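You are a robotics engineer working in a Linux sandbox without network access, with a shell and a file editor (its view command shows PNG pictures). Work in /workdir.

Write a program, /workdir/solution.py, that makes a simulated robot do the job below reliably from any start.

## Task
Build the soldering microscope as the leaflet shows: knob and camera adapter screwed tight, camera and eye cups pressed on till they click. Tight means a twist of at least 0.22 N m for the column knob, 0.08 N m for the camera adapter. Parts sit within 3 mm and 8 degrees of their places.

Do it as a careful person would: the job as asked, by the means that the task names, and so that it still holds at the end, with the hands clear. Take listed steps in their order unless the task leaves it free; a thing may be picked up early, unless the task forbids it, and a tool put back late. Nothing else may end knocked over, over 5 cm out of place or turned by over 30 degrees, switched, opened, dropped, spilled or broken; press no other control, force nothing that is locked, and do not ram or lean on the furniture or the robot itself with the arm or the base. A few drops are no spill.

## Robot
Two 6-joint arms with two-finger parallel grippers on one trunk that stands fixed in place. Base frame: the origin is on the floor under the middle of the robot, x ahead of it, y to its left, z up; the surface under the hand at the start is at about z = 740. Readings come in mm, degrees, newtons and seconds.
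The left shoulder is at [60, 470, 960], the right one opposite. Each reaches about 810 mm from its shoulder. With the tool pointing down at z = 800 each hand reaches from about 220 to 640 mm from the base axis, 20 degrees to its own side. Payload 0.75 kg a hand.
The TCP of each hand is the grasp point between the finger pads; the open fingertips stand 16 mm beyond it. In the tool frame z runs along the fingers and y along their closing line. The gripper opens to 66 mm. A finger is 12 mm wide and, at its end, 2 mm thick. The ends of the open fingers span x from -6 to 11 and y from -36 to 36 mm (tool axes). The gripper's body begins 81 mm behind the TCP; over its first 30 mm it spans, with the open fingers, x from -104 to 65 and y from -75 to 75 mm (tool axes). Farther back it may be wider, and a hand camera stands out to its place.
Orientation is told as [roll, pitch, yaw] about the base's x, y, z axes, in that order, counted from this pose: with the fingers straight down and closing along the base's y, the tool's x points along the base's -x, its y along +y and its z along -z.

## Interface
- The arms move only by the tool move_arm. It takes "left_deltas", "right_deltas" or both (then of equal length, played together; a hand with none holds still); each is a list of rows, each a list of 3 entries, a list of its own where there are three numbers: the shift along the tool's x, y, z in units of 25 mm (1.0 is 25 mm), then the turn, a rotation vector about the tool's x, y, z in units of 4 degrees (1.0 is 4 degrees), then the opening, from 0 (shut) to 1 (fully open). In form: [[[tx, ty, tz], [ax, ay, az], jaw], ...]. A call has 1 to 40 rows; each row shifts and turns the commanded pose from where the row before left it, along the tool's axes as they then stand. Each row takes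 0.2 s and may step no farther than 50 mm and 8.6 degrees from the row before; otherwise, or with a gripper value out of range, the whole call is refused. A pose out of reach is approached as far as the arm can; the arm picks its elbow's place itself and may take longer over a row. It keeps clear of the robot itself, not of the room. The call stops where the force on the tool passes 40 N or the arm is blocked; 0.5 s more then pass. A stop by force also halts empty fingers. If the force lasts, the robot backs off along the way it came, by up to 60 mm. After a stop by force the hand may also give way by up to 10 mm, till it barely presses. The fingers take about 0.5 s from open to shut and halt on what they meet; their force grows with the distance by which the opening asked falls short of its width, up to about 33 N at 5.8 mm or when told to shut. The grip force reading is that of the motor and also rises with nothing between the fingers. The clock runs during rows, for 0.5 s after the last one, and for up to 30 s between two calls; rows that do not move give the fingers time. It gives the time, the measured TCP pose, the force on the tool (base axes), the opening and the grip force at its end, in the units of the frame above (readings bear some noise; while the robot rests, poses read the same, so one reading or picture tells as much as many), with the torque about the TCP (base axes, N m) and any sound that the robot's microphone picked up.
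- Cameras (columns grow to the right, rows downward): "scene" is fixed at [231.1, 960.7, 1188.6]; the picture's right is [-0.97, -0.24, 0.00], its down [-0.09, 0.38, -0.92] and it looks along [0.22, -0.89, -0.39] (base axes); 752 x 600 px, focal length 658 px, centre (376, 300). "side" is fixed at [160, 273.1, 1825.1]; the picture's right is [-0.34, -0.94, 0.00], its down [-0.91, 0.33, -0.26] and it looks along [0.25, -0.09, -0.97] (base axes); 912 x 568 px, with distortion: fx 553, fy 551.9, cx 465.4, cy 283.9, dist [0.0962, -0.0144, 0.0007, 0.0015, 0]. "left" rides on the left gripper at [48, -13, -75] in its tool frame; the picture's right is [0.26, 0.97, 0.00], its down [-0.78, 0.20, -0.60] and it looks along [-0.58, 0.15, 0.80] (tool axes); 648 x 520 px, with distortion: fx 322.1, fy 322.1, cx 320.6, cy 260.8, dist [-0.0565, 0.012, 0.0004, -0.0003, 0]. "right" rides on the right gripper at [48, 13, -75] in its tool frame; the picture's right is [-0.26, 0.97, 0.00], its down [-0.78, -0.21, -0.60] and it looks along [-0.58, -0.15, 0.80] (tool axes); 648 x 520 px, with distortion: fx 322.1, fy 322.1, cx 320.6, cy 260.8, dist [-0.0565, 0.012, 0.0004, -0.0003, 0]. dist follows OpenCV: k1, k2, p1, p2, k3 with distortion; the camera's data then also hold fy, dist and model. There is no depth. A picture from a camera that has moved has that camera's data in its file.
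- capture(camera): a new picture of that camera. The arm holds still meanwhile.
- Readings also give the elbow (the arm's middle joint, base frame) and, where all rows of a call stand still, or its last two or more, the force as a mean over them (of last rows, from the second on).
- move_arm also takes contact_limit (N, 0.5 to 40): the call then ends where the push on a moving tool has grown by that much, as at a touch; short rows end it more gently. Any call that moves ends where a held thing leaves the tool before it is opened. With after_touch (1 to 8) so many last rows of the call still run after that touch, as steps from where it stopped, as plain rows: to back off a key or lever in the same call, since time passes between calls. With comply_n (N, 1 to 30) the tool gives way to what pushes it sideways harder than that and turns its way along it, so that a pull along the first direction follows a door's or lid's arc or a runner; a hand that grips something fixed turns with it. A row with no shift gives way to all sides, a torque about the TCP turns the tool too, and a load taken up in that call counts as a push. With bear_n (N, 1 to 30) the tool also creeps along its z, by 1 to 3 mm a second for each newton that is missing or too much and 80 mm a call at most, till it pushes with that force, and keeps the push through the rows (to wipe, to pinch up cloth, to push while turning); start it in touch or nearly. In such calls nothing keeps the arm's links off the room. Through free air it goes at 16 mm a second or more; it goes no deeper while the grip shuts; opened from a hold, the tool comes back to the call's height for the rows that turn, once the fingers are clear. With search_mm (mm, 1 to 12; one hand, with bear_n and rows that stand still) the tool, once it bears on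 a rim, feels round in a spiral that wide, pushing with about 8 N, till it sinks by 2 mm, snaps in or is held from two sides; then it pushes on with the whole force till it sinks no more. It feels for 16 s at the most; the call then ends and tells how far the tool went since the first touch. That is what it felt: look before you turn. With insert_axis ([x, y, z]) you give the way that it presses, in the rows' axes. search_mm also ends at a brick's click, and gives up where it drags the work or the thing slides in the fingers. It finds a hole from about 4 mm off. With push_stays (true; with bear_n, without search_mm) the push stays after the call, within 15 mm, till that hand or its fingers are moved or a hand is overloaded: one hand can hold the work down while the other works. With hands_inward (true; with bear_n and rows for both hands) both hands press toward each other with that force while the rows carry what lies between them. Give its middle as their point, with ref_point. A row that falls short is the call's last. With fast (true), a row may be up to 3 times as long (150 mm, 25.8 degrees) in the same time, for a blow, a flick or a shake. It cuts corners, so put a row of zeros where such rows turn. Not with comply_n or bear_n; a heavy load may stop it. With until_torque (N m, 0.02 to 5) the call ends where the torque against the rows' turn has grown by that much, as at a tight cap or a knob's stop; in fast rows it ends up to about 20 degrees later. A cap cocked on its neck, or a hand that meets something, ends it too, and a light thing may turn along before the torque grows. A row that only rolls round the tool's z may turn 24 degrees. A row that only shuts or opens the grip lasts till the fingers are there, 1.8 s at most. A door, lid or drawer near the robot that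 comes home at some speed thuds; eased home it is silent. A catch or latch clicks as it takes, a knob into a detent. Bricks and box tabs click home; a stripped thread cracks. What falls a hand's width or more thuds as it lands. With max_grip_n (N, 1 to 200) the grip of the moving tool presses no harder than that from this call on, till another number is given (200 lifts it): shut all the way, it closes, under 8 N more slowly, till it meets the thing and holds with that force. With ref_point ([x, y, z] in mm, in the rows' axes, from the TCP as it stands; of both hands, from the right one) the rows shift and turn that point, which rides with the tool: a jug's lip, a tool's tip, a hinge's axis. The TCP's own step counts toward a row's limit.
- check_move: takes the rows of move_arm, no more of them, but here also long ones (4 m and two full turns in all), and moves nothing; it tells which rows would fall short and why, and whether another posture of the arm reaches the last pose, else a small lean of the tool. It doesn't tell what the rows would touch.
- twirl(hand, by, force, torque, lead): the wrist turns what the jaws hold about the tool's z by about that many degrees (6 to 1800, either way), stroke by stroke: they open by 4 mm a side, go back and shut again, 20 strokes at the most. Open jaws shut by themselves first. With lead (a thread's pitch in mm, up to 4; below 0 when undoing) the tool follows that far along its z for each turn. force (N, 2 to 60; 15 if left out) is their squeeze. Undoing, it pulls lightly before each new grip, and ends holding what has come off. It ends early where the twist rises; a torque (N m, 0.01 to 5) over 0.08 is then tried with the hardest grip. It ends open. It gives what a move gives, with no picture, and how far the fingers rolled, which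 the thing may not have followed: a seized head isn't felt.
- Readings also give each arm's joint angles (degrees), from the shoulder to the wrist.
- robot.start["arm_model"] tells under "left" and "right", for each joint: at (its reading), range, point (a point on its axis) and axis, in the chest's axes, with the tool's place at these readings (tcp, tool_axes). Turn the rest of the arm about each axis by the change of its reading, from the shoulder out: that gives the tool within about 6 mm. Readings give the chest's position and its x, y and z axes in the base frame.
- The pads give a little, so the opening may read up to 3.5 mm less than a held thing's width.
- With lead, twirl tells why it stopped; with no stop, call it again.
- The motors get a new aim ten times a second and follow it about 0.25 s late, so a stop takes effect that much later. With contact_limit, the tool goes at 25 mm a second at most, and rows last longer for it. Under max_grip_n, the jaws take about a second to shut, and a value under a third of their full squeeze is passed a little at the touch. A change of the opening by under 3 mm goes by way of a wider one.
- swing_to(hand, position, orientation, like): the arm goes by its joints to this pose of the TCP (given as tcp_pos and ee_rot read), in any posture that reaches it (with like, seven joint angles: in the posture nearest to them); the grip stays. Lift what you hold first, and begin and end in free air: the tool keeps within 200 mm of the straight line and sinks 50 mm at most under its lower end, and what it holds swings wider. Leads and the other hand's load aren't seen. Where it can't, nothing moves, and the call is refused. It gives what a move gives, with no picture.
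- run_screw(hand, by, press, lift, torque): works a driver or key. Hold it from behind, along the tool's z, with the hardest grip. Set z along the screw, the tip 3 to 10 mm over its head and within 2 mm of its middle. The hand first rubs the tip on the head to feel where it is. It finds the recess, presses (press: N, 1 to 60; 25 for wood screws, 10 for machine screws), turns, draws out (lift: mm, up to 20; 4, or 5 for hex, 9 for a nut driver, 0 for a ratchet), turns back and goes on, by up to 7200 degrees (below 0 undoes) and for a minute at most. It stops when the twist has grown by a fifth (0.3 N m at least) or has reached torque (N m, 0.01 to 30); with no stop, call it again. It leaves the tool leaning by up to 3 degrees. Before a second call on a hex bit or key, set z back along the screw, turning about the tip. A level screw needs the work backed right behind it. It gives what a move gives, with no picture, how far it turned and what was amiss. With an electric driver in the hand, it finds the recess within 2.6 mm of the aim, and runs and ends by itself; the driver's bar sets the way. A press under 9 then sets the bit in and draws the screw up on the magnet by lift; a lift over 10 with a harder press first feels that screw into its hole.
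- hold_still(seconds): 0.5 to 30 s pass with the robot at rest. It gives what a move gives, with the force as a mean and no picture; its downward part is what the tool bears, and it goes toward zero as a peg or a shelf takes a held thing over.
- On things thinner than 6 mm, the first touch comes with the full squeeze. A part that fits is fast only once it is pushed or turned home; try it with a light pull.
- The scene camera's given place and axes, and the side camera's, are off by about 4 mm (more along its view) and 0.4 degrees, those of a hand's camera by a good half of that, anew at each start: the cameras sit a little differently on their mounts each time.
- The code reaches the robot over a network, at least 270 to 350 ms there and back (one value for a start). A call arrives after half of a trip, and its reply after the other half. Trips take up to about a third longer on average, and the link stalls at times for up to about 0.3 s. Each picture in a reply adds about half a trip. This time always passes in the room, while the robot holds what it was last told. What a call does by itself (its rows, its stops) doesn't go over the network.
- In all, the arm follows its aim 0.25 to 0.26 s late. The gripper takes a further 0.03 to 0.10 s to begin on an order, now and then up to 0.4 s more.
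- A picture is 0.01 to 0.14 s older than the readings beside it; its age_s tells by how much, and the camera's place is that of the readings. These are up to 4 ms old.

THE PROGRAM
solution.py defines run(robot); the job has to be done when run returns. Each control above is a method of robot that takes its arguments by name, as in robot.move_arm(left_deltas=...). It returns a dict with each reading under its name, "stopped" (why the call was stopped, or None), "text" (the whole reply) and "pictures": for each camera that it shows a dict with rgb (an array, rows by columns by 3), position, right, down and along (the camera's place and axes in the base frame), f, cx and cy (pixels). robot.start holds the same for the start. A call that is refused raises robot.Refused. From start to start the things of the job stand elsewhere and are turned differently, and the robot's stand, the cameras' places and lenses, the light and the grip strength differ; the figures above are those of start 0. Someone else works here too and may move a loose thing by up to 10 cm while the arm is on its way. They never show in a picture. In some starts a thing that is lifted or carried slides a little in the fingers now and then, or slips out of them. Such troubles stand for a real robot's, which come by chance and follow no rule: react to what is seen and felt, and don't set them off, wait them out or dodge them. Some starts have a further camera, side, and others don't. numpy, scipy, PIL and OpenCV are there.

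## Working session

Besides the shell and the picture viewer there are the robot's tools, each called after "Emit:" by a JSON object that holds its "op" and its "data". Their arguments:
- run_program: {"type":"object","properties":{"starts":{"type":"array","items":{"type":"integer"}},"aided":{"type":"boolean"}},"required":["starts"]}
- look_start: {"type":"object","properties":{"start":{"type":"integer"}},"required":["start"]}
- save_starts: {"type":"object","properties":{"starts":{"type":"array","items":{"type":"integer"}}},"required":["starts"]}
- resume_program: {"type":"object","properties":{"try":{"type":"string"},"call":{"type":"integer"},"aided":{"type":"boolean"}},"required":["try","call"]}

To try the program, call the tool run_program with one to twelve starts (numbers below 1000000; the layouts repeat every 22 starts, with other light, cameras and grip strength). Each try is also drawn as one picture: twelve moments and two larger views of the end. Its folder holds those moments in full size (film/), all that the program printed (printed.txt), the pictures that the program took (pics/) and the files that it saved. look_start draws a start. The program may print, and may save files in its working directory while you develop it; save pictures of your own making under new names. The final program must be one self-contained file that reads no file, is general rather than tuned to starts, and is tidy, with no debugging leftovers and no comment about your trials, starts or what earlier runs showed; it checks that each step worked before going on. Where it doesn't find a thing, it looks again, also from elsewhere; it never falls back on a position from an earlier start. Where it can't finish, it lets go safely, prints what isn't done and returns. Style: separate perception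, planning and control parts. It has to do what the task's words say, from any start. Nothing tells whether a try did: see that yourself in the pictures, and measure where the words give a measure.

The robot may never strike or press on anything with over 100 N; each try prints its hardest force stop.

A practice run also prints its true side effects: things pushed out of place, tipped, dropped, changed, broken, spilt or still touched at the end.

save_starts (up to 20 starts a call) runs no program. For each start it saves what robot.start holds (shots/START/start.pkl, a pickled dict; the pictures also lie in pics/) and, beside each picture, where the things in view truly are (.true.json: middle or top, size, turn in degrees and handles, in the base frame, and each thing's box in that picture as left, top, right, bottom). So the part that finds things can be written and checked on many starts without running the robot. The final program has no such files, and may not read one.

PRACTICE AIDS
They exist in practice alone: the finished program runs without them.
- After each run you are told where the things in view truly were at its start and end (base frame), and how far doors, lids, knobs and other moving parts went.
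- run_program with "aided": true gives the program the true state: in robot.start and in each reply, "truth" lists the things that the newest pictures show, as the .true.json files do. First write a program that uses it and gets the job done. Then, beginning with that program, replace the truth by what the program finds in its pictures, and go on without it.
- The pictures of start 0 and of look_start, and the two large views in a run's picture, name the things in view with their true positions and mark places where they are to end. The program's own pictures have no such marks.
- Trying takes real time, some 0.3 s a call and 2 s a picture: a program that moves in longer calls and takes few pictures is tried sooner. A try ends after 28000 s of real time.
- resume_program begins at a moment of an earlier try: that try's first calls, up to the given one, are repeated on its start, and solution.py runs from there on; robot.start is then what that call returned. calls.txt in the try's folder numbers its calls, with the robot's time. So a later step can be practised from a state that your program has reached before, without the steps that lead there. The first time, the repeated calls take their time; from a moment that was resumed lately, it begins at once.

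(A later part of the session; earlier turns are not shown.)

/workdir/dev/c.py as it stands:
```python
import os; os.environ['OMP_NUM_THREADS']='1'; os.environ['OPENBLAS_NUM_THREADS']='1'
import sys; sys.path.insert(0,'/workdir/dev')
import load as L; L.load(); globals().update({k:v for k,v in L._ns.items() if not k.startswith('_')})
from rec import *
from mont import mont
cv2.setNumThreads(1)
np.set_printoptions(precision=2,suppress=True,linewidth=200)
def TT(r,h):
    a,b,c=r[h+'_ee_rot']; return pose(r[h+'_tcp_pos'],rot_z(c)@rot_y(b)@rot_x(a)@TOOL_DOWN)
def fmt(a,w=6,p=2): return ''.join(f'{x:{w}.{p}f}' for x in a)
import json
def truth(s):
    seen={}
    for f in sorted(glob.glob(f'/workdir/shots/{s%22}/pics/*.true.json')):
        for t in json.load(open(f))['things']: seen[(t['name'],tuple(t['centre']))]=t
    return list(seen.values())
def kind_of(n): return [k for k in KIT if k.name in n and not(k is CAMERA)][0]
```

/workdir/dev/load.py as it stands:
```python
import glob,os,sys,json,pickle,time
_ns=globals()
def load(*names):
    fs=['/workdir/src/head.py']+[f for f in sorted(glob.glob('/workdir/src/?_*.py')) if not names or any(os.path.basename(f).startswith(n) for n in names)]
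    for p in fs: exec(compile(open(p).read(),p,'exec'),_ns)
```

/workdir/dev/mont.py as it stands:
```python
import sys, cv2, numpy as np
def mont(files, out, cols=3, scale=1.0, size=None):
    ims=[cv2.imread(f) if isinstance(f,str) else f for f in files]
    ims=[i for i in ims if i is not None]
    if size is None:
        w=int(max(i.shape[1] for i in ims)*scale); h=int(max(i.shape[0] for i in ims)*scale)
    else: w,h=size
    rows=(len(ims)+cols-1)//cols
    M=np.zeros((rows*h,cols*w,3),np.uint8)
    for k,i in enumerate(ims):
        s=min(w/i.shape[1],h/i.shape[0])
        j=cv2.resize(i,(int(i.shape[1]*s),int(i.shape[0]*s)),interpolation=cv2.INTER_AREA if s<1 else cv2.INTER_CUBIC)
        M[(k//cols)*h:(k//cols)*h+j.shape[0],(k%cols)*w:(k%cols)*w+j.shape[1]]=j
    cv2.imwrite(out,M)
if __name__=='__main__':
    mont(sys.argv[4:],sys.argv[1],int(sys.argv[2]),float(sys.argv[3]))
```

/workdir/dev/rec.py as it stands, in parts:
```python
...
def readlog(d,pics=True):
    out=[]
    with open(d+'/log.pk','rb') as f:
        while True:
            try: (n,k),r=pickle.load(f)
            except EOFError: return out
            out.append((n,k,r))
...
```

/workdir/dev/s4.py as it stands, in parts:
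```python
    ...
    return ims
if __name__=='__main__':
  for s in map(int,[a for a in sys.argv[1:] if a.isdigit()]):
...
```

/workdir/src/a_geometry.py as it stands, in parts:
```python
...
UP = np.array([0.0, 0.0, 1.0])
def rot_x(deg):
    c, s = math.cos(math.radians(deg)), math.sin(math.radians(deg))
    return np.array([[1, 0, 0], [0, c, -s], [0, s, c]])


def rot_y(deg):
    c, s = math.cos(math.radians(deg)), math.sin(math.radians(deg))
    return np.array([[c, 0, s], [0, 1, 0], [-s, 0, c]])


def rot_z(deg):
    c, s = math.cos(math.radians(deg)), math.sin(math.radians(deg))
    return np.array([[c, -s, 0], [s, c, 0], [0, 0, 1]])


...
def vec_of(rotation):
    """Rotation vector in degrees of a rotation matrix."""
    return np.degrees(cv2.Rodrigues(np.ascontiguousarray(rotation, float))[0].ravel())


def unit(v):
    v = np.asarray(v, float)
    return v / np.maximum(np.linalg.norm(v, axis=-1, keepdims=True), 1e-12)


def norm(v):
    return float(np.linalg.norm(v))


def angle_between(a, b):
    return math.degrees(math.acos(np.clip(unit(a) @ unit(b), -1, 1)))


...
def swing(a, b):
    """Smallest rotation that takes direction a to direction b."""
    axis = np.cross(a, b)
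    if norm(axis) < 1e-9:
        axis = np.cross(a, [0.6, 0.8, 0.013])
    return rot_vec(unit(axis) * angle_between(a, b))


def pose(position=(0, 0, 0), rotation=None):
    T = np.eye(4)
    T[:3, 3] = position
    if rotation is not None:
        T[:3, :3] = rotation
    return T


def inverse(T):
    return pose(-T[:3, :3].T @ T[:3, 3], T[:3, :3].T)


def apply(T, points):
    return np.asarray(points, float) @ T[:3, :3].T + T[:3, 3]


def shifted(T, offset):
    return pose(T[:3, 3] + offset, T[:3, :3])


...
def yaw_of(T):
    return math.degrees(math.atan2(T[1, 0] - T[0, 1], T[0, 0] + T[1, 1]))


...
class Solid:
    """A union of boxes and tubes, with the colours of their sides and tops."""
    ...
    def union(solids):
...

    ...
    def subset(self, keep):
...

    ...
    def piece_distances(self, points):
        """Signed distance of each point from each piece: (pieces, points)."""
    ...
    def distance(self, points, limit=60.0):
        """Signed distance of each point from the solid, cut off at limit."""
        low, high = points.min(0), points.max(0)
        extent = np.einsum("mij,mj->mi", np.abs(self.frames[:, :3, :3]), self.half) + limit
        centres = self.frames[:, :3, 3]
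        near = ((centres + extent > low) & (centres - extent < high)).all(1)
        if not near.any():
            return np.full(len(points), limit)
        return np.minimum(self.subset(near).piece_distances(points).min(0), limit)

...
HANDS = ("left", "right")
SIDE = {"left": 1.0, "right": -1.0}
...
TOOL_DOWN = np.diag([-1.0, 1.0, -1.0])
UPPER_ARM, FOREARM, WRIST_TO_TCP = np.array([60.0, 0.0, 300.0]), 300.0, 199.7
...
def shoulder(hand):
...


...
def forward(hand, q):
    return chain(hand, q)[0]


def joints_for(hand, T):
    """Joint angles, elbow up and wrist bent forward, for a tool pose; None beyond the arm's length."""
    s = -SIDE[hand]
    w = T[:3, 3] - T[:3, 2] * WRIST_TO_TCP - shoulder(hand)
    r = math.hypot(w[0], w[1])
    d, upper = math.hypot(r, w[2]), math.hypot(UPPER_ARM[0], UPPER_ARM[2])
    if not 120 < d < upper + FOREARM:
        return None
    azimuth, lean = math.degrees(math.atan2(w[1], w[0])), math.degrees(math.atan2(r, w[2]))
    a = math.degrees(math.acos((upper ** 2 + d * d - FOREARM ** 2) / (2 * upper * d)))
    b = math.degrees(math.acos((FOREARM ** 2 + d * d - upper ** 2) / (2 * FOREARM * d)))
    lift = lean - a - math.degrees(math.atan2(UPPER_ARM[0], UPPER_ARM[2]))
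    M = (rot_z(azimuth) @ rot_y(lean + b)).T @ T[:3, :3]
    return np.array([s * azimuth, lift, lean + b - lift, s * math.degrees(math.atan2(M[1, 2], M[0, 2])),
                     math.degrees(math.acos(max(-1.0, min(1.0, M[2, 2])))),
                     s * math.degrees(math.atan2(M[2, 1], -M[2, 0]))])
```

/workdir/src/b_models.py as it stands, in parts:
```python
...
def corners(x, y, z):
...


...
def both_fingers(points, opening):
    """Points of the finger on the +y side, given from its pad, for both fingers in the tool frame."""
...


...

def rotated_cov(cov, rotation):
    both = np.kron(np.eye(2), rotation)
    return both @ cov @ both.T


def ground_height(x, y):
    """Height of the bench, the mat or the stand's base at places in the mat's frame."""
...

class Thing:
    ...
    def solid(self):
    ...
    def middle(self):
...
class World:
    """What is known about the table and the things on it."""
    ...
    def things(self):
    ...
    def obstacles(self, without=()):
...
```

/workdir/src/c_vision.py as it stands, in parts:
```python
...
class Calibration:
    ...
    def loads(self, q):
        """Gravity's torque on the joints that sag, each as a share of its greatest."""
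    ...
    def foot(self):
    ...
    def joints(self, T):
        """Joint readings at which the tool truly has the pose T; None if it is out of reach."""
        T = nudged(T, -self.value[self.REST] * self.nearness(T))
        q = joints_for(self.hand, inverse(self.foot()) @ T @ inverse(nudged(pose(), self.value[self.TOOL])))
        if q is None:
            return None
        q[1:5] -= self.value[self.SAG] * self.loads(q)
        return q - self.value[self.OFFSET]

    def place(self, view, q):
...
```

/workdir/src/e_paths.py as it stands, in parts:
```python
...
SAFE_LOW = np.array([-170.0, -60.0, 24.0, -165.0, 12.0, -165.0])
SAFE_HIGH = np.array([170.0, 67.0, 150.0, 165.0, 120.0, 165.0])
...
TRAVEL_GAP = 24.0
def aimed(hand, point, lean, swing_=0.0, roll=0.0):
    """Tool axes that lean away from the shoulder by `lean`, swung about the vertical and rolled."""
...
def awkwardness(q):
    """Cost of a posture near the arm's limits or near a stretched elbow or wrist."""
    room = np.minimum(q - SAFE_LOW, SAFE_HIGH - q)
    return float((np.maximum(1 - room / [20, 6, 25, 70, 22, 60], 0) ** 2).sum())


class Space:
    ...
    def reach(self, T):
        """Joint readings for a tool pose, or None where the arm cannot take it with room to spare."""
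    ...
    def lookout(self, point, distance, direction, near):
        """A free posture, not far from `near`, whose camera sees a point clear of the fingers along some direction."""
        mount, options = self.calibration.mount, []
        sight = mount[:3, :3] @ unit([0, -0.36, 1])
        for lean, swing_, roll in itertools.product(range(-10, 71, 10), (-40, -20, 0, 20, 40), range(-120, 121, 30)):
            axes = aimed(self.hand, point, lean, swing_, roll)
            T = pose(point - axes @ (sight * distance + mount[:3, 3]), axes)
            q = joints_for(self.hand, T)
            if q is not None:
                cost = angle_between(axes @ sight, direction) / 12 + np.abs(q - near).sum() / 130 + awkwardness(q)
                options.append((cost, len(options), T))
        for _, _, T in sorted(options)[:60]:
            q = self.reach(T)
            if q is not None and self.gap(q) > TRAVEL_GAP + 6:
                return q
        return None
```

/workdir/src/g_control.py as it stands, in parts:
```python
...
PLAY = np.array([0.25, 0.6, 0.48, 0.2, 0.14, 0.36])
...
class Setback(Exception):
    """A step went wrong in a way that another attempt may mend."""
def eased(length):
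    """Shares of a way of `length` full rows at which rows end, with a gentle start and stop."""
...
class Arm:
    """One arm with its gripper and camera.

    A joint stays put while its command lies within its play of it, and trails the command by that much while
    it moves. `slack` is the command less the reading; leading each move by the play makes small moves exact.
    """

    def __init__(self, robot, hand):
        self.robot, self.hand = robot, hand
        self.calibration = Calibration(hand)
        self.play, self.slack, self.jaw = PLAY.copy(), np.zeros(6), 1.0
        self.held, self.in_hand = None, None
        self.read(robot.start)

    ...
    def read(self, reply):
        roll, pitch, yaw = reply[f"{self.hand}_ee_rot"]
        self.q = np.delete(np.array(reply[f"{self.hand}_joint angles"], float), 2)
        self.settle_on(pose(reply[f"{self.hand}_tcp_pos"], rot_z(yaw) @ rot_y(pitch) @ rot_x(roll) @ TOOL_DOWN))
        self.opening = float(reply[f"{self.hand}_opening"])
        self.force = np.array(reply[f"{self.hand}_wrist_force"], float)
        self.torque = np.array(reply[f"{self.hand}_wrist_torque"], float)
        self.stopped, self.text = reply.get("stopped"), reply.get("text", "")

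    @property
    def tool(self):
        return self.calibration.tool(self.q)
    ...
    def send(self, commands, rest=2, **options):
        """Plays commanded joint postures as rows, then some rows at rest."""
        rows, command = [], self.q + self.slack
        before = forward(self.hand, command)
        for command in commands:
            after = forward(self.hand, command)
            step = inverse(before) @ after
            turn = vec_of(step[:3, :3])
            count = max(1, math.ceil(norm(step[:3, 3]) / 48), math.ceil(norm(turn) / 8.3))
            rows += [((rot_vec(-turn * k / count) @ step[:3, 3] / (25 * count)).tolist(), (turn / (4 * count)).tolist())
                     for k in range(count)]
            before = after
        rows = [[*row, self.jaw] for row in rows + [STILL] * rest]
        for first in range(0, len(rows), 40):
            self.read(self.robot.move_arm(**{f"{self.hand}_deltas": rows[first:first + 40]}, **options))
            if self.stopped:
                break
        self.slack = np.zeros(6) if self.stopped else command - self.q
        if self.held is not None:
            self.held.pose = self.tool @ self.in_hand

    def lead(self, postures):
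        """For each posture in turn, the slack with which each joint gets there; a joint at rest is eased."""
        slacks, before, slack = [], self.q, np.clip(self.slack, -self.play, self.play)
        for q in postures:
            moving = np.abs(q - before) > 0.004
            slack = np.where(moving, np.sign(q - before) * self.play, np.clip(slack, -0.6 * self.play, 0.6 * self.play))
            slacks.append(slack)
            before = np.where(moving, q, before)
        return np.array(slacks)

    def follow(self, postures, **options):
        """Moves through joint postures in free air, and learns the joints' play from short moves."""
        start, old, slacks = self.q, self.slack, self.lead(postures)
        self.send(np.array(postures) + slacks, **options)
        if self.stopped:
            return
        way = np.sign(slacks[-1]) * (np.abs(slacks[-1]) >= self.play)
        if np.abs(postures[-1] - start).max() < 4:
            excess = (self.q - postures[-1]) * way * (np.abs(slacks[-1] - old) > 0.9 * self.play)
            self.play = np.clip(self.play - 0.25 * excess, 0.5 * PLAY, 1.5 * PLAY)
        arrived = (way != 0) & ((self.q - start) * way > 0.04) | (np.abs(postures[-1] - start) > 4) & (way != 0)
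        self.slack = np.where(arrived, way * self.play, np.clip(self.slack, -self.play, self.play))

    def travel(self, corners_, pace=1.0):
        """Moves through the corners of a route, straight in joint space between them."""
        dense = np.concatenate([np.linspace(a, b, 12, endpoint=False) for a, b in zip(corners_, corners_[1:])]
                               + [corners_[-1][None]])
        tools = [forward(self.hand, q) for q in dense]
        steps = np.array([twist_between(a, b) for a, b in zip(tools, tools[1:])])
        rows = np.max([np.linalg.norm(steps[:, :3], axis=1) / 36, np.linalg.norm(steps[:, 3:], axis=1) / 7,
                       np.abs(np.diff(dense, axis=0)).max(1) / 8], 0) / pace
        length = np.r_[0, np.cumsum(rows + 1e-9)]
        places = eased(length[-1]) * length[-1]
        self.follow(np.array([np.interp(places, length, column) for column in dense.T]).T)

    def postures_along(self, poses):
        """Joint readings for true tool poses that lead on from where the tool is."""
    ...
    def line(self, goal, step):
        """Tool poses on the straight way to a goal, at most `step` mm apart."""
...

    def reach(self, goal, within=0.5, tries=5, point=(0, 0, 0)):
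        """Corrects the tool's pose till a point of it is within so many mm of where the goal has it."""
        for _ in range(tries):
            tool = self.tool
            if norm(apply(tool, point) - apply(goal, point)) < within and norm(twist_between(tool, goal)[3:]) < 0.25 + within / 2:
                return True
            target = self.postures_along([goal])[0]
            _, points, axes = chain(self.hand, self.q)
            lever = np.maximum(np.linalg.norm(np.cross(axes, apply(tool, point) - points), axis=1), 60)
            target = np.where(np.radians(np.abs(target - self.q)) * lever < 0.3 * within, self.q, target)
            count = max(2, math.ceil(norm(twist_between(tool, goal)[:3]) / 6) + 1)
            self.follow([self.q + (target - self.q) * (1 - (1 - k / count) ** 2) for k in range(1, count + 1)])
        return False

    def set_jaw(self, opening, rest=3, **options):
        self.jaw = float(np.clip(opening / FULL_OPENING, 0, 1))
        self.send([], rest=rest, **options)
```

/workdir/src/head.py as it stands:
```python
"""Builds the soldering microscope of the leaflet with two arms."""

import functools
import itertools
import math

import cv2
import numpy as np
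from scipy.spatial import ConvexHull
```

View /workdir/start0/pics/000_scene.png

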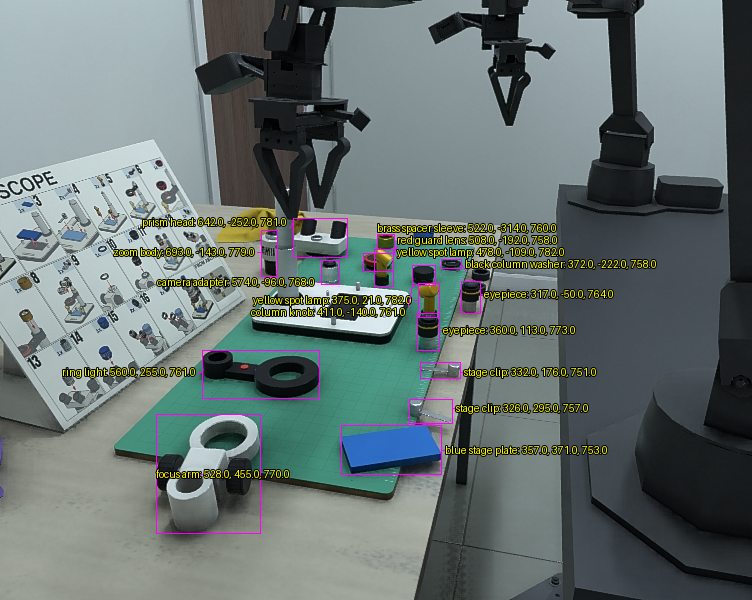

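```bash
cd /workdir && python - <<'E'
import re
p='src/a_geometry.py'; s=open(p).read()
i=s.index('def joints_for')
s=s[:i]+'''def joints_for(hand, T):
    """Joint angles, elbow up and wrist bent forward, for one tool pose or many; NaN beyond the arm's length."""
    s, upper = -SIDE[hand], math.hypot(UPPER_ARM[0], UPPER_ARM[2])
    x, y, z = np.moveaxis(T[..., :3, 3] - T[..., :3, 2] * WRIST_TO_TCP - shoulder(hand), -1, 0)
    r = np.hypot(x, y)
    d = np.hypot(r, z)
    d = np.where((d > 120) & (d < upper + FOREARM), d, np.nan)
    azimuth, lean = np.arctan2(y, x), np.arctan2(r, z)
    lift = lean - np.arccos((upper ** 2 + d * d - FOREARM ** 2) / (2 * upper * d)) - math.atan2(UPPER_ARM[0], UPPER_ARM[2])
    pitch = lean + np.arccos((FOREARM ** 2 + d * d - upper ** 2) / (2 * FOREARM * d))
    ca, sa, cp, sp = (f(angle)[..., None] for angle in (azimuth, pitch) for f in (np.cos, np.sin))
    outward, across = ca * T[..., 0, :3] + sa * T[..., 1, :3], ca * T[..., 1, :3] - sa * T[..., 0, :3]
    under, along = cp * outward - sp * T[..., 2, :3], sp * outward + cp * T[..., 2, :3]
    return np.degrees(np.stack([s * azimuth, lift, pitch - lift, s * np.arctan2(across[..., 2], under[..., 2]),
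                                np.arccos(np.clip(along[..., 2], -1, 1)), s * np.arctan2(along[..., 1], -along[..., 0])], -1))
'''
open(p,'w').write(s)
p='src/c_vision.py'; s=open(p).read()
s=s.replace('''        if q is None:
            return None
        q[1:5] -= self.value[self.SAG] * self.loads(q)
        return q - self.value[self.OFFSET]
''','''        if np.isnan(q).any():
            return None
        q[1:5] -= self.value[self.SAG] * self.loads(q)
        return q - self.value[self.OFFSET]

    def rough_joints(self, poses):
        """The same for many poses, to a degree or so; NaN where they are out of reach."""
        return joints_for(self.hand, inverse(self.foot()) @ poses) - self.value[self.OFFSET]
''')
open(p,'w').write(s)
p='src/e_paths.py'; s=open(p).read()
s=s.replace('''    """Cost of a posture near the arm's limits or near a stretched elbow or wrist."""
    room = np.minimum(q - SAFE_LOW, SAFE_HIGH - q)
    return float((np.maximum(1 - room / [20, 6, 25, 70, 22, 60], 0) ** 2).sum())
''','''    """Cost of postures near the arm's limits or near a stretched elbow or wrist; infinite beyond them."""
    room = np.minimum(q - SAFE_LOW, SAFE_HIGH - q)
    cost = (np.maximum(1 - room / [20, 6, 25, 70, 22, 60], 0) ** 2) @ [1, 1, 2, 1, 2, 1]
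    return np.where((room > 0).all(-1), cost, np.inf)
''')
i=s.index('        mount, options = self.calibration.mount, []')
s=s[:i]+'''        mount = self.calibration.mount
        sight = mount[:3, :3] @ unit([0, -0.36, 1])
        axes = [aimed(self.hand, point, *angles)
                for angles in itertools.product(range(-10, 71, 10), (-40, -20, 0, 20, 40), range(-120, 121, 30))]
        tools = np.array([pose(point - R @ (sight * distance + mount[:3, 3]), R) for R in axes])
        postures = self.calibration.rough_joints(tools)
        askew = np.degrees(np.arccos(np.clip(tools[:, :3, :3] @ sight @ unit(direction), -1, 1)))
        costs = askew / 12 + np.nan_to_num(np.abs(postures - near).sum(1)) / 130 + awkwardness(postures)
        for T in tools[np.argsort(costs)[:60]]:
            q = self.reach(T)
            if q is not None and self.gap(q) > TRAVEL_GAP + 6:
                return q
        return None
'''
open(p,'w').write(s)
p='src/head.py'; s=open(p).read()
s=s.replace("from scipy.spatial","from scipy.ndimage import map_coordinates\nfrom scipy.spatial")
open(p,'w').write(s)
E
cat > src/f_grasps.py <<'E'
# ======================================================================================
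# Planning: where the parts belong, how to grip them, and which hand takes them there
# ======================================================================================


class Step:
    """One step of the leaflet: a kind of part and its seat, in the frame of the part that bears it or of the stand.

    The part meets its mate `travel` above the seat; the fingers may let go `drop` above it.
    """

    def __init__(self, kind, seat, travel, on=None, drop=0.0, torque=0.0, clicks=False):
        self.kind, self.seat, self.travel, self.on = kind, seat, travel, on
        self.drop, self.torque, self.clicks = drop, torque, clicks
        self.thing = None

    def goal(self, world):
        return (world.stand.pose if self.on is None else self.on.frame(world)) @ self.seat

    def frame(self, world):
        """Pose of the seated part; a round one is given the turn of its seat."""
        goal, actual = self.goal(world), self.thing.pose
        if not self.kind.is_round:
            return actual
        return pose(actual[:3, 3], swing(goal[:3, 2], actual[:3, 2]) @ goal[:3, :3])


def leaflet_steps():
    def on_column(z):
        return pose((COLUMN_X, 0, z))

    sides = (-1, 1)
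    light = Step(RING_LIGHT, pose((0, 0, 119.4)), 100.6)
    holder = Step(FOCUS_ARM, pose((0, 0, 165.4)), 54.6)
    zoom = Step(ZOOM, pose((0, 0, -14.6)), 32.2, holder)
    head = Step(HEAD, pose((0, 0, 69.6)), 8.4, zoom)
    adapter = Step(ADAPTER, pose((9.2, 0, 31.9)), 4.7, head, torque=0.08)
    eyepieces = [Step(EYEPIECE, pose((-19.5, 33 * side, 31.9), rot_y(-30)) @ pose((0, 0, 6.8)), 22.5, head) for side in sides]
    return [Step(PLATE, pose((0, 0, 22.7)), 4.5, drop=2.5),
            *(Step(CLIP, pose((42, 34 * side, BASE_TOP)), 8) for side in sides),
            *(Step(LAMP, pose((0, 69 * side, BASE_TOP), rot_z(-90 * side)), 14) for side in sides),
            light, Step(LENS, pose((0, 0, 5.4)), 10.3, light), Step(SLEEVE, on_column(143.4), 76.6), holder,
            Step(WASHER, on_column(209.4), 10.6, drop=2.0), Step(KNOB, on_column(213.4), 6.6, torque=0.22),
            zoom, head, adapter, Step(CAMERA, pose((0, 0, 31.9)), 6.1, adapter, clicks=True), *eyepieces,
            *(Step(CUP, pose((0, 0, 43.8)), 5.2, eyepiece, clicks=True) for eyepiece in eyepieces)]


ALL_ROUND = range(0, 360, 15)
PAD = np.array([(x, 0, z) for x in np.arange(-8.5, 13) for z in np.arange(-3.5, 17)
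                if -1.6 - 0.35 * (16.5 - z) < x < 8.4 + 0.2 * (17.5 - z)])
FINGERTIP = FINGER_SKIN[FINGER_SKIN[:, 2] > -2]
FINGER_SHANK = FINGER_SKIN[FINGER_SKIN[:, 2] <= -2]
WRIST_SKIN = np.array([rot_z(turn) @ (LINK_RADIUS, 0, z) for turn in range(0, 360, 45) for z in (-160, -185, -210)])


def patch(width, span, tips, frame=None, turns=(0,), cost=0.0, from_below=False):
    """Grips across a surface that spans a range of heights along the z of a frame: (tool pose, width, cost).

    The fingers lean by any angle, reach down to one of the heights `tips`, and have the surface amid their pads.
    """
    frames = [pose() if frame is None else frame]
    frames += [frames[0] @ pose(UP * sum(span), rot_x(180))] * from_below
    grips = []
    for lean, roll, tip in itertools.product(range(0, 91, 10), (0, 180), tips):
        axes = rot_y(-lean) @ TOOL_DOWN @ rot_z(roll)
        lowest = min(axes[2] @ TIP_FRONT, axes[2] @ TIP_BACK)
        heights = PAD @ axes[2] - lowest + tip
        touching = PAD[(heights > span[0]) & (heights < span[1])]
        if len(touching) > 8:
            tool = pose((-touching.mean(0) @ axes[0], 0, tip - lowest), axes)
            grips += [(base @ pose(rotation=rot_z(turn)) @ tool, width, cost + 6 / math.sqrt(len(touching)))
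                      for base, turn in itertools.product(frames, turns)]
    return grips


def patches(kind):
    hub, across = pose((COLUMN_X, 0, 0)), (90, 270)
    if kind is HEAD:
        grips = [patch(58, (9, 32), (11, 17), pose((-2.8, y, 0)), across, abs(y) / 40) for y in (-36, -18, 0, 18, 36)]
        return sum(grips + [patch(29.6, (6, 29), (10, 15), pose((-19.5, y, 31.9), rot_y(-30)), ALL_ROUND, 1.5) for y in (-33, 33)], [])
    if kind is LAMP:
        return (patch(25.6, (0, 15.5), (3,), None, ALL_ROUND, from_below=True)
                + patch(17.6, (16, 40), (18,), None, ALL_ROUND, 0.3, from_below=True))
    return patch(*{PLATE: (56, (0, 9), (2.5, 3.5), None, across),
                   CLIP: (16, (10, 17), (8,), None, ALL_ROUND),
                   RING_LIGHT: (39.6, (0, 24), (4, 13), hub, ALL_ROUND),
                   FOCUS_ARM: (41.8, (0, 44), (10, 22), hub, ALL_ROUND),
                   LENS: (55.6, (10.3, 19), (8, 12)),
                   SLEEVE: (35.6, (0, 22), (3, 8)),
                   WASHER: (37.4, (0, 4), (-3, -1, 0.8)),
                   KNOB: (39.6, (11, 24), (7, 11, 14)),
                   ZOOM: (57.8, (32.2, 69.6), (36, 45, 54)),
                   ADAPTER: (31.6, (0, 31.9), (7, 14, 20)),
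                   CAMERA: (43.6, (7.7, 32.8), (8, 14, 19)),
                   EYEPIECE: (30, (22.5, 43.8), (21, 26, 30)),
                   CUP: (34, (0, 13), (1.5, 3))}[kind], from_below=kind.is_round and not kind.reversible)


def opening_for(width):
    """How far the fingers open to come round a thing of some width, or to leave it."""
    return min(width + 16.0, FULL_OPENING)


def least(measure, poses, points, margins=1.0):
    """For each pose, the least distance that `measure` gives for some points carried by it, in shares of margins."""
    count, points = max(1, 30000 // len(points)), np.c_[points, np.ones(len(points))].astype(np.float32)
    results = [np.zeros(0)]
    for first in range(0, len(poses), count):
        placed = points @ poses[first:first + count, :3].transpose(0, 2, 1).astype(np.float32)
        results.append((measure(placed.reshape(-1, 3)).reshape(len(placed), -1) / margins).min(1))
    return np.concatenate(results)


class Field:
    """The distance from some solid on a grid, for rating many poses at once."""

    def __init__(self, solid, low, high, cell, limit=20.0):
        self.low, self.cell = np.array(low, np.float32), cell
        self.grid = np.full(np.ceil((high - self.low) / cell).astype(int), 5 * limit, np.int8)
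        extents = np.einsum("mij,mj->mi", np.abs(solid.frames[:, :3, :3]), solid.half) + limit
        for index, (centre, extent) in enumerate(zip(solid.frames[:, :3, 3], extents)):
            first, last = (np.clip(np.ceil((centre + sign * extent - self.low) / cell), 0, self.grid.shape).astype(int) for sign in (-1, 1))
            piece = solid.subset([index])
            for x in range(first[0], last[0], 16):
                window = np.s_[x:min(x + 16, last[0]), first[1]:last[1], first[2]:last[2]]
                cells = np.mgrid[window]
                distances = piece.piece_distances(cells.reshape(3, -1).T * cell + self.low).reshape(cells.shape[1:])
                self.grid[window] = np.clip(np.rint(5 * distances), -100, self.grid[window])

    def coarse(self, points):
        cells = ((points - self.low) / self.cell + 0.5).astype(np.int32)
        return self.grid.take(np.ravel_multi_index(cells.T, self.grid.shape, mode="clip")) / np.float32(5)

    def fine(self, points):
        return map_coordinates(self.grid, ((points - self.low) / self.cell).T, np.float32, order=1, mode="nearest") / 5

    def room(self, tools, opening):
        """How much of the wanted clearance the hand has in each of some poses: little at its tips, more behind."""
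        body, room = np.r_[BODY_SKIN, WRIST_SKIN], np.full(len(tools), 1.0)
        stages = ((self.coarse, body[::9]), (self.fine, both_fingers(FINGERTIP, opening)),
                  (self.coarse, both_fingers(FINGER_SHANK, opening)), (self.coarse, body))
        for measure, points in stages:
            alive = room > LEAST_ROOM
            room[alive] = np.minimum(room[alive], least(measure, tools[alive], points, np.minimum(5.2 - 0.16 * points[:, 2], 18)))
        return room


LEAST_ROOM = 0.25


class Grips:
    """The ways to hold a kind of part: tool poses in its frame, with their widths and costs."""

    def __init__(self, kind):
        self.poses, self.widths, self.costs = (np.array(column) for column in zip(*patches(kind)))
        field = Field(kind.solid, kind.skin.min(0) - 24, kind.skin.max(0) + 24, 2.0)
        keep = least(field.coarse, self.poses, BODY_SKIN) > 8
        for width in np.unique(self.widths):
            for back, opening, need in ((0, width + 5, 1.8), *((back, opening_for(width), 2.5) for back in (0, 10, 20, 32, 45))):
                chosen = keep & (self.widths == width)
                keep[chosen] = least(field.fine, self.poses[chosen], both_fingers(FINGER_SKIN, opening) - back * UP) > need
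        self.poses, self.widths, self.costs = self.poses[keep], self.widths[keep], self.costs[keep]

    def __len__(self):
        return len(self.poses)


grips_of = functools.cache(Grips)


def likenesses(kind, where):
    """The turns, in a part's own frame, after which it looks the same; a round one's first has its y level."""
    start = math.degrees(math.atan2(where[2, 1], where[2, 0])) if kind.is_round else 0.0
    turns = [pose(rotation=rot_z(start + turn)) for turn in np.arange(0, 360, kind.period or 15)]
    flips = [pose(), pose(2 * kind.middle * UP, rot_x(180))][:1 + kind.reversible]
    return np.array([turn @ flip for flip in flips for turn in turns])


class Site:
    """A pose of a part, with the cost of each grip of each hand there, and the likeness with which it is least."""

    def __init__(self, kind, where, cost=0.0):
        self.pose, self.cost, self.likenesses = where, cost, likenesses(kind, where)
        self.costs, self.choice = None, None


class Move:
    """One carry: a hand takes a part, with the tool at `grip` in its frame, till it has the pose `goal`."""

    def __init__(self, hand, width, grip, goal, is_final):
        self.hand, self.width, self.grip, self.goal, self.is_final = hand, width, grip, goal, is_final


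class Planner:
    """Finds the carries that take a part to its seat, if need be by way of free places on the bench."""

    REGRASP, GOOD_ENOUGH = 3.0, 3.5

    def __init__(self, world, calibrations, thing):
        self.world, self.calibrations, self.thing, self.kind = world, calibrations, thing, thing.kind
        self.grips = grips_of(thing.kind)
        self.field = Field(world.obstacles([thing]), (130, -780, TABLE_Z - 8), (900, 780, TABLE_Z + 400), 4.0)

    def rate(self, site, rises, wanted=None, strokes=False):
        """Rates the grips at a site; the part also has to be in reach when shifted by each of `rises`."""
        grips, wanted = self.grips, np.ones(len(self.grips), bool) if wanted is None else wanted
        tools = (site.pose @ site.likenesses)[:, None] @ grips.poses[wanted]
        widths = np.broadcast_to(grips.widths[wanted], tools.shape[:2])
        costs = np.full((len(HANDS),) + tools.shape[:2], np.inf)
        above = tools[..., 2, 3] - 100 * tools[..., 2, 2] > TABLE_Z + 40
        for index, hand in enumerate(HANDS):
            joints = self.calibrations[hand].rough_joints
            postures = np.array([joints(tools[above] + pose(rise) - pose()) for rise in rises] + [joints(tools[above] @ pose(-40 * UP))])
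            twisted = np.ptp(np.nan_to_num(postures), axis=0).max(-1) > 50
            costs[index, above] = awkwardness(postures).max(0) + np.where(twisted, np.inf, 0)
        for width in np.unique(grips.widths):
            chosen = np.isfinite(costs).any(0) & (widths == width)
            room = self.field.room(tools[chosen], opening_for(width))
            costs[:, chosen] += np.where(room > LEAST_ROOM, 5 * (1 - room) ** 2, np.inf)
        if strokes:
            ahead = np.maximum.accumulate([np.roll(costs, k, 1) for k in range(8)])
            costs = np.min([ahead[k] + 6 / k for k in range(2, 8)], 0)
        site.costs, site.choice = np.full((len(HANDS), len(grips)), np.inf), np.zeros((len(HANDS), len(grips)), int)
        site.costs[:, wanted], site.choice[:, wanted] = costs.min(1) + grips.costs[wanted] / 2, costs.argmin(1)
        return site

    def free_spots(self):
        """Places on the mat or the bench, in the mat's frame, spread out and with the most room round them."""
        spots = corners(np.arange(BENCH_X[0] + 25, 130, 12), np.arange(-470, 471, 12), (0,))
        ring = np.array([rot_z(turn) @ (1, 0, 0) for turn in range(0, 360, 15)])
        around = spots[:, None] + ring * (0.6 * self.kind.radius + 8)
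        spots[:, 2] = ground_height(*spots.T[:2])
        spots = spots[(ground_height(around[..., 0], around[..., 1]) == spots[:, 2:]).all(1) & (spots[:, 2] < BASE_TOP)]
        others = [t.solid for t in self.world.things() if t not in (self.thing, self.world.mat)] + self.world.clutter
        room, chosen = Solid.union(others).distance(apply(self.world.mat.pose, spots + 8 * UP), 110.0), []
        while len(chosen) < 16 and room.max() > 0.5 * self.kind.radius + 14:
            chosen.append(spots[(np.minimum(room, self.kind.radius + 45) - 0.02 * np.abs(spots[:, 1])).argmax()])
            room[np.linalg.norm(spots - chosen[-1], axis=1) < 70] = 0
        return chosen

    def resting_places(self, rests):
        """Sites where the part can be set down clear of the mat's edge and of other things."""
        kind, mat, sites = self.kind, self.world.mat.pose, []
        for spot, rest in itertools.product(self.free_spots(), rests):
            upright = rest[2, 2] > 0.99
            for yaw in range(0, int(kind.period or (1 if abs(rest[2, 2]) > 0.99 else 360)), 30):
                axes = rot_z(yaw) @ rest
                skin = (kind.skin - kind.middle) @ axes.T
                place = spot - skin[:, 2].min() * UP
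                if (ground_height(*(skin * 1.15 + place).T[:2]) == spot[2]).all():
                    gap = self.field.coarse(apply(mat, (skin + place) * [1, 1, 0] + (spot[2] + 16) * UP)).min()
                    if gap > 10:
                        sites.append(Site(kind, mat @ pose(place - axes @ kind.middle, axes), self.REGRASP + 3 * (not upright)))
        return sites

    def plan(self, step):
        """The cost of the best way to the seat of a step and its first carry; None for that if there is no way."""
        seat, lifts = step.goal(self.world), (0 * UP, 50 * UP)
        source = self.rate(Site(self.kind, self.thing.pose), lifts)
        target = self.rate(Site(self.kind, seat @ pose(step.drop * UP)), (0 * UP, (step.travel + 15) * seat[:3, 2]), strokes=step.torque > 0)
        usable = np.isfinite(np.minimum(source.costs, target.costs)).any(0)
        options, onward = [(target, target.costs)], target.costs
        for rests, wanted, rounds, enough in ((self.kind.rests[:1], usable, 1, self.GOOD_ENOUGH), (self.kind.rests, None, 2, 12.0)):
            if (source.costs + onward).min() > enough:
                stops = [self.rate(site, lifts, wanted) for site in self.resting_places(rests)]
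                for _ in range(rounds):
                    options += [(site, site.costs + site.cost + (site.costs + onward).min()) for site in stops]
                    onward = np.min([costs for _, costs in options], 0)
        best = np.unravel_index((source.costs + onward).argmin(), onward.shape)
        cost, site = source.costs[best] + onward[best], min(options, key=lambda option: option[1][best])[0]
        if np.isinf(cost):
            return cost, None
        taken, left = source.likenesses[source.choice[best]], site.likenesses[site.choice[best]]
        goal = (seat if site is target else site.pose) @ left @ inverse(taken)
        return cost, Move(HANDS[best[0]], self.grips.widths[best[1]], taken @ self.grips.poses[best[1]], goal, site is target)
E
cat > dev/g1.py <<'E'
from c import *
import time,resource
def loadworld(s):
    poses,clutter,cal=pickle.load(open(f'/workdir/dev/world{s}.pkl','rb')); w=World(); w.clutter=clutter
    for t,p in zip([w.mat,w.stand,w.leaflet]+w.parts,poses): t.pose=p
    return w,cal
def lean(T): return angle_between(T[:3,2],-UP)
if __name__=='__main__':
  if '-g' in sys.argv:
    for k in dict.fromkeys(KIT):
        t0=time.time(); g=grips_of(k); print(k.name,len(patches(k)),len(g),round(time.time()-t0,1),end=' | ')
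    print(len(FINGER_SKIN),len(BODY_SKIN))
  for s in map(int,[a for a in sys.argv[1:] if a.isdigit()]):
    w,cal=loadworld(s); print('==',s,w.stand.pose[:3,3].round()); T0=time.time()
    for st in leaflet_steps():
        t0=time.time(); th=[t for t in w.parts if t.kind is st.kind and not t.seated][0]; out=''
        for n in range(4):
            c,m=Planner(w,cal,th).plan(st)
            if m is None: out+=' NONE'; break
            a,b=th.pose@m.grip,m.goal@m.grip
            out+=f' [{c:.1f} {m.hand[0]} {lean(a):.0f}>{lean(b):.0f}'+('' if m.is_final else f' @{b[0,3]:.0f},{b[1,3]:.0f}')+']'
            th.pose=m.goal
            if m.is_final: break
        th.pose=st.goal(w); th.seated=True; st.thing=th
        if '-v' in sys.argv or n or c>3.5: print(f'{st.kind.name:15s}{time.time()-t0:4.1f}s',out)
    print('time',round(time.time()-T0),'MB',resource.getrusage(0).ru_maxrss//1024)
E
cd dev && python g1.py -g -v 1
```

```text
stage plate 80 80 0.1 | stage clip 480 244 0.4 | spot lamp 1920 936 1.6 | ring light 960 311 0.9 | guard lens 80 80 0.2 | spacer sleeve 40 40 0.1 | focus arm 960 83 0.4 | column washer 60 60 0.1 | column knob 120 120 0.3 | zoom body 120 120 0.2 | prism head 2320 1602 2.6 | camera adapter 120 120 0.1 | camera 120 120 0.1 | eyepiece 120 120 0.1 | eye cup 40 40 0.1 | 450 275
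== 1 [503.  40. 740.]
stage plate     0.7s  [1.7 l 30>30]
stage clip      0.7s  [0.7 l 29>40]
stage clip      0.6s  [1.4 l 44>50]
spot lamp       0.7s  [1.3 l 30>30]
spot lamp       5.2s  [6.4 r 30>30 @620,-433] [2.9 r 50>50]
ring light      0.6s  [0.6 l 50>50]
guard lens      0.9s  [1.3 r 40>40]
spacer sleeve   2.9s  [4.0 r 40>40 @401,-102] [0.7 l 50>50]
focus arm       7.2s  NONE
column washer   1.6s  [3.6 r 60>60]
column knob     3.4s  [5.7 r 41>40 @402,-114] [2.4 l 50>50]
zoom body       1.1s  [0.3 r 50>50]
prism head      0.8s  [1.9 r 49>49]
camera adapter  1.5s  [3.6 r 50>50]
camera          0.8s  [0.9 r 50>50]
eyepiece        1.0s  [0.3 l 40>70]
eyepiece       10.3s  [6.9 r 40>50 @401,-112] [0.3 r 40>79]
eye cup         1.0s  [0.5 r 40>70]
eye cup         0.8s  [0.4 r 39>89]
time 42 MB 118
```

```bash
cd /workdir && python - <<'E'
p='src/f_grasps.py'; s=open(p).read()
s=s.replace("FOCUS_ARM: (41.8, (0, 44), (10, 22), hub, ALL_ROUND),","FOCUS_ARM: (41.8, (0, 44), (14, 22, 27, 32), hub, ALL_ROUND),")
s=s.replace("min(width + 16.0, FULL_OPENING)","min(width + 14.0, FULL_OPENING)")
open(p,'w').write(s)
E
cd dev && (python g1.py 1 3 8 11 > /tmp/a.txt & python g1.py 12 16 20 21 > /tmp/b.txt; wait; cat /tmp/a.txt /tmp/b.txt)
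```

```text
== 1 [503.  40. 740.]
spot lamp       5.4s  [6.4 r 30>30 @620,-433] [2.9 r 50>50]
spacer sleeve   2.8s  [4.0 r 40>40 @401,-102] [0.7 l 50>50]
column washer   1.4s  [3.6 r 60>60]
column knob     3.1s  [5.7 r 41>40 @402,-114] [2.4 l 50>50]
camera adapter  2.3s  [3.6 r 50>50]
eyepiece       11.1s  [6.9 r 40>50 @401,-112] [0.3 r 40>79]
time 47 MB 117
== 3 [ 551. -115.  740.]
stage plate     3.3s  NONE
stage clip      8.7s  NONE
ring light      5.5s  NONE
focus arm       8.4s  [7.7 l 30>30 @453,31] [4.4 r 40>40 @422,-541] [1.1 r 50>50]
time 36 MB 120
== 8 [ 452. -211.  740.]
stage clip      2.5s  [4.3 r 30>30 @339,-360] [0.6 r 40>40]
stage clip      3.0s  [4.1 r 26>40 @380,-522] [0.6 r 40>40]
ring light      2.3s  [3.8 r 40>40 @401,-639] [0.4 r 10>10]
focus arm       2.3s  [3.7 l 4>0 @352,130] [0.3 r 40>40]
time 20 MB 120
== 11 [ 452. -109.  740.]
stage plate     1.6s  [5.4 l 10>10 @374,77] [1.7 r 20>20]
stage clip      3.2s  [4.1 l 40>40 @400,61] [0.6 r 40>40]
spot lamp      30.8s  NONE
ring light      2.2s  [5.0 l 40>40 @355,147] [0.5 r 50>50]
focus arm       2.2s  [3.7 l 8>0 @352,148] [0.4 r 50>50]
zoom body       2.1s  [4.4 r 33>120]
camera adapter 10.3s  [9.2 r 15>10 @557,-259] [2.8 r 50>40]
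time 61 MB 240
== 12 [403. -12. 740.]
spot lamp       4.4s  [3.9 r 10>10]
eye cup         5.7s  NONE
time 31 MB 118
== 16 [551.  39. 740.]
stage clip      4.7s  [4.4 l 39>40 @418,20] [0.8 l 40>40]
spot lamp      25.0s  NONE
spot lamp      21.8s  NONE
spacer sleeve   1.1s  [4.2 l 50>50]
focus arm       2.3s  [4.4 l 25>20 @625,191] [1.0 l 60>60]
column washer   2.1s  [11.1 r 0>0 @418,-98] [4.8 l 50>50]
column knob     2.8s  [6.8 r 30>30 @414,-91] [3.4 l 60>60]
prism head      4.9s  [6.7 r 51>51 @573,-178] [1.9 r 57>57]
camera adapter  1.0s  [6.1 r 30>60]
time 71 MB 228
== 20 [506.  37. 740.]
stage clip      5.8s  NONE
column washer   1.0s  [3.6 r 50>50]
column knob     1.4s  [4.2 r 41>60]
camera adapter  0.9s  [6.4 r 50>50]
time 18 MB 228
== 21 [ 551. -114.  740.]
stage plate     2.2s  NONE
stage clip      3.0s  [4.3 l 30>30 @451,19] [0.7 r 40>40]
ring light      3.6s  NONE
focus arm       5.4s  NONE
column knob     2.3s  [5.9 r 27>10 @646,-441] [2.5 r 50>50]
prism head      5.3s  [5.3 r 10>10 @517,-450] [1.8 r 49>49]
camera adapter  6.6s  NONE
time 37 MB 228
```

```bash
cd /workdir/dev && cat > g2.py <<'E'
from g1 import *
def diag(s,idx):
    w,cal=loadworld(s)
    for i,st in enumerate(leaflet_steps()):
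        th=[t for t in w.parts if t.kind is st.kind and not t.seated][0]
        if i in idx:
            P=Planner(w,cal,th); seat=st.goal(w); lifts=(0*UP,50*UP)
            so=P.rate(Site(th.kind,th.pose),lifts); ta=P.rate(Site(th.kind,seat@pose(st.drop*UP)),(0*UP,(st.travel+15)*seat[:3,2]),strokes=st.torque>0)
            stops=[P.rate(x,lifts) for x in P.resting_places(th.kind.rests[:1])]
            fin=lambda c: np.isfinite(c).sum(1)
            print(s,th.kind.name,'at',th.middle.round(),'z',th.pose[:3,2],'yaw',round(yaw_of(th.pose)),'src',fin(so.costs),'tgt',fin(ta.costs),'stops',len(stops),'from src',sum(np.isfinite(x.costs+so.costs).any() for x in stops),'to tgt',sum(np.isfinite(x.costs+ta.costs).any() for x in stops), 'spots',len(P.free_spots()))
        th.pose=st.goal(w); th.seated=True; st.thing=th
for a in sys.argv[1:]:
    s,i=a.split(':'); diag(int(s),list(map(int,i.split(','))))
E
python g2.py 3:0,1,2,5 11:3,4 12:17,18 16:3,4 20:1,2 21:0,5,8,13
```

```text
3 stage plate at [461. 187. 754.] z [0. 0. 1.] yaw 15 src [44  0] tgt [ 0 40] stops 59 from src 32 to tgt 24 spots 16
3 stage clip at [366.  95. 748.] z [ 0.01 -0.01  1.  ] yaw 103 src [120  18] tgt [ 0 45] stops 168 from src 154 to tgt 91 spots 16
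3 stage clip at [370. 219. 745.] z [-0.99 -0.08  0.07] yaw 92 src [0 0] tgt [ 0 31] stops 162 from src 0 to tgt 72 spots 16
3 ring light at [654.  92. 761.] z [0.01 0.   1.  ] yaw -73 src [0 0] tgt [ 0 17] stops 78 from src 0 to tgt 18 spots 16
11 spot lamp at [ 657. -110.  751.] z [ 0.99  0.11 -0.1 ] yaw -82 src [0 0] tgt [  0 154] stops 192 from src 0 to tgt 128 spots 16
11 spot lamp at [ 302. -298.  782.] z [-0.  0.  1.] yaw -99 src [  0 137] tgt [48 69] stops 192 from src 125 to tgt 186 spots 16
12 eye cup at [583. -60. 747.] z [0. 0. 1.] yaw 0 src [0 0] tgt [36 40] stops 11 from src 0 to tgt 11 spots 16
12 eye cup at [ 652. -156.  746.] z [-0.  0.  1.] yaw 0 src [ 0 10] tgt [40 40] stops 11 from src 8 to tgt 11 spots 16
16 spot lamp at [ 694. -396.  753.] z [ 0.38 -0.91  0.14] yaw -102 src [0 0] tgt [ 7 26] stops 192 from src 0 to tgt 145 spots 16
16 spot lamp at [782. 449. 751.] z [ 0.98 -0.15 -0.1 ] yaw 78 src [0 0] tgt [72  0] stops 192 from src 0 to tgt 130 spots 16
20 stage clip at [320. 205. 748.] z [0.01 0.   1.  ] yaw 86 src [127   0] tgt [25 26] stops 166 from src 120 to tgt 143 spots 16
20 stage clip at [686. 315. 746.] z [0.98 0.08 0.15] yaw -89 src [0 0] tgt [40  2] stops 170 from src 0 to tgt 114 spots 16
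21 stage plate at [382. 193. 751.] z [-0.26  0.01  0.97] yaw 167 src [34  0] tgt [ 0 32] stops 42 from src 18 to tgt 24 spots 16
21 ring light at [607. 101. 761.] z [ 0.01 -0.    1.  ] yaw 0 src [3 0] tgt [ 0 15] stops 44 from src 16 to tgt 11 spots 16
21 focus arm at [653. 257. 770.] z [-0.    0.01  1.  ] yaw 39 src [12  0] tgt [ 0 10] stops 65 from src 25 to tgt 10 spots 16
21 camera adapter at [ 776. -307.  760.] z [-0. -0.  1.] yaw 0 src [0 0] tgt [0 8] stops 16 from src 0 to tgt 11 spots 16
```

```bash
cd /workdir && python - <<'E'
p='src/g_control.py'; s=open(p).read()
s=s.replace("self.play, self.slack, self.jaw = PLAY.copy(), np.zeros(6), 1.0","self.slack, self.jaw = np.zeros(6), 1.0")
s=s.replace('''    it moves. `slack` is the command less the reading; leading each move by the play makes small moves exact.''','''    it moves. `slack` is the command less the reading; each move is led by the play.''')
s=s.replace('''        self.stopped, self.text = reply.get("stopped"), reply.get("text", "")
''','''        self.stopped, self.text = reply.get("stopped"), reply.get("text", "")
        if self.held is not None:
            self.held.pose = self.tool @ self.in_hand
''')
s=s.replace('''        if self.held is not None:
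            self.held.pose = self.tool @ self.in_hand

    def lead''','''
    def lead''')
s=s.replace('''            turn = vec_of(step[:3, :3])
''','''            turn = vec_of(step[:3, :3]).round(4)
''')
i=s.index('    def lead'); j=s.index('    def travel')
s=s[:i]+'''    def lead(self, postures):
        """For each posture in turn, the slack with which each joint gets there; a joint at rest is eased."""
        slacks, before, slack = [], self.q, self.slack
        for q in postures:
            moving = np.abs(q - before) > 0.004
            slack = np.where(moving, np.sign(q - before) * PLAY, np.clip(slack, -0.6 * PLAY, 0.6 * PLAY))
            slacks.append(slack)
            before = np.where(moving, q, before)
        return np.array(slacks)

    def follow(self, postures, **options):
        """Moves through joint postures in free air."""
        start, slacks = self.q, self.lead(postures)
        self.send(np.array(postures) + slacks, **options)
        if not self.stopped:
            way = np.sign(slacks[-1]) * (np.abs(slacks[-1]) >= PLAY)
            arrived = (way != 0) & (((self.q - start) * way > 0.04) | (np.abs(postures[-1] - start) > 4))
            self.slack = np.where(arrived, way * PLAY, np.clip(self.slack, -PLAY, PLAY))

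    def shift(self, offsets, **options):
        """Moves the command through some offsets from where it is, without turning it."""
        command = forward(self.hand, self.q + self.slack)
        commands = joints_for(self.hand, np.array([shifted(command, offset) for offset in offsets]))
        if np.isnan(commands).any():
            raise Setback(f"the {self.hand} arm cannot reach that far")
        self.send(commands, **options)

'''+s[j:]
i=s.index('    def reach(self'); j=s.index('    def set_jaw')
s=s[:i]+'''    def run_up(self, goal, axis):
        """Offsets that end at a goal along an axis, and leave each joint's play taken up the same way each time."""
        outward = unit((goal[:3, 3] - shoulder(self.hand)) * [1, 1, 0])
        high, low = self.postures_along([shifted(goal, 10 * axis), goal])
        aside = 7 * np.cross(UP, outward) * (1 if (low[0] - high[0]) * SIDE[self.hand] > 0 else -1)
        aside = aside + 6 * outward * (1 if low[2] > high[2] else -1)
        aside = aside - axis * (aside @ axis)
        return np.array([aside * share + axis * rise for share, rise in
                         ((1, 22), (1, 22), (0.6, 19), (0.25, 15), (0.06, 11), (0, 7), (0, 4), (0, 1.7), (0, 0.5), (0, 0))])

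    def come_to(self, goal, axis, **options):
        """Brings the tool to a goal by way of its run-up."""
        poses = [shifted(goal, offset) for offset in self.run_up(goal, axis)]
        self.follow(self.postures_along(self.line(poses[0], 12.0) + poses[1:]), **options)

    def come_again(self, goal, axis, correction, **options):
        """Backs off, and repeats the run-up shifted by a correction."""
        offsets = self.run_up(goal, axis) + correction
        self.shift([10 * axis, 19 * axis, *offsets], **options)

'''+s[j:]
open(p,'w').write(s)

p='src/b_models.py'; s=open(p).read()
s=s.replace('''def rotated_cov(cov, rotation):
    both = np.kron(np.eye(2), rotation)
    return both @ cov @ both.T
''','''def moved_cov(cov, frame, point):
    """The covariance of a twist in a frame, as that of a twist about a point in base axes."""
    change = np.kron(np.eye(2), frame[:3, :3])
    change[:3, 3:] = np.radians(np.cross(frame[:3, :3].T, point - frame[:3, 3])).T
    return change @ cov @ change.T
''')
open(p,'w').write(s)
E
grep -n rotated_cov src/*.py
cat > dev/state.py <<'E'
# dev-only: checkpoints of the Workshop for resume_program
import pickle,load as L
def kinds(): return {v.name:v for v in L._ns.values() if isinstance(v,L._ns['Kind'])}
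class P(pickle.Pickler):
    def persistent_id(s,o):
        if isinstance(o,L._ns['Kind']): return o.name
        if type(o).__name__ in('Rec','Replay'): return 'robot'
def save(ws,name):
    n=getattr(ws.robot,'base',0)+len(ws.robot.log)-1
    with open(f'state_{name}.pk','wb') as f: P(f).dump(ws)
    open('states.txt','a').write(f'{name} {n}\n')
def restore(path,robot):
    K=kinds()
    class U(pickle.Unpickler):
        def persistent_load(s,i): return robot if i=='robot' else K[i]
    return U(open(path,'rb')).load()
E
cat runs/012_start12/calls.txt | head -5; tail -3 runs/012_start12/calls.txt; ls runs/012_start12; python - <<'E'
import sys; sys.path.insert(0,'/workdir/dev')
from c import *
L_=readlog('/workdir/runs/012_start12'); print(len(L_)); print(L_[1][2]['text'])
print(truth(12)[0])
E
```

```text
1 6.7 s move_arm
2 9.4 s move_arm
3 9.7 s capture
4 13.4 s move_arm
5 13.7 s capture
59 132.5 s move_arm
60 132.8 s capture
61 133.3 s capture
calls.txt
film
film.png
log.pk
pics
printed.txt
solution.py
views.pkl
62
t: 6.7
left_tcp_pos: [367.2, 199.5, 1027.2]
left_ee_rot: [0.9, 0.9, -0.2]
left_wrist_force: [-0.1, 1.1, -0.2]
left_mean force: [-1.0, 0.85, -0.56]
left_wrist_torque: [-0.03, -0.03, 0.02]
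left_opening: 65.7
left_gripper_force: 0.1
left_joint angles: [41.4, 10.7, 0.0, 82.5, 0.0, 88.1, 41.1]
left_elbow: [147.8, 393.5, 1242.5]
right_tcp_pos: [382.6, -602.7, 1137.1]
right_ee_rot: [1.4, -10.8, -22.1]
right_wrist_force: [4.5, -0.7, 3.2]
right_mean force: [4.77, -1.68, 2.88]
right_wrist_torque: [0.0, 0.01, -0.04]
right_opening: 66.1
right_gripper_force: 0.1
right_joint angles: [-23.3, -7.6, 0.0, 84.5, 1.6, 92.4, -1.1]
right_elbow: [78.9, -479.5, 1264.3]
right joints allow a turn about the tool's z of: [170.0, -170.0]
chest position: [0.0, -0.0, 960.2]
chest axes: [[1.0, 0.0, 0.0], [0.0, 1.0, 0.0], [0.0, 0.0, 1.0]]
{'name': 'blue stage plate', 'centre': [314.0, 388.0, 753.0], 'size': [100.0, 56.0, 9.0], 'yaw': 153.0, 'tilt': 0, 'foot_top_z': [749.0, 758.0], 'box': [426, 394, 466, 441]}
```

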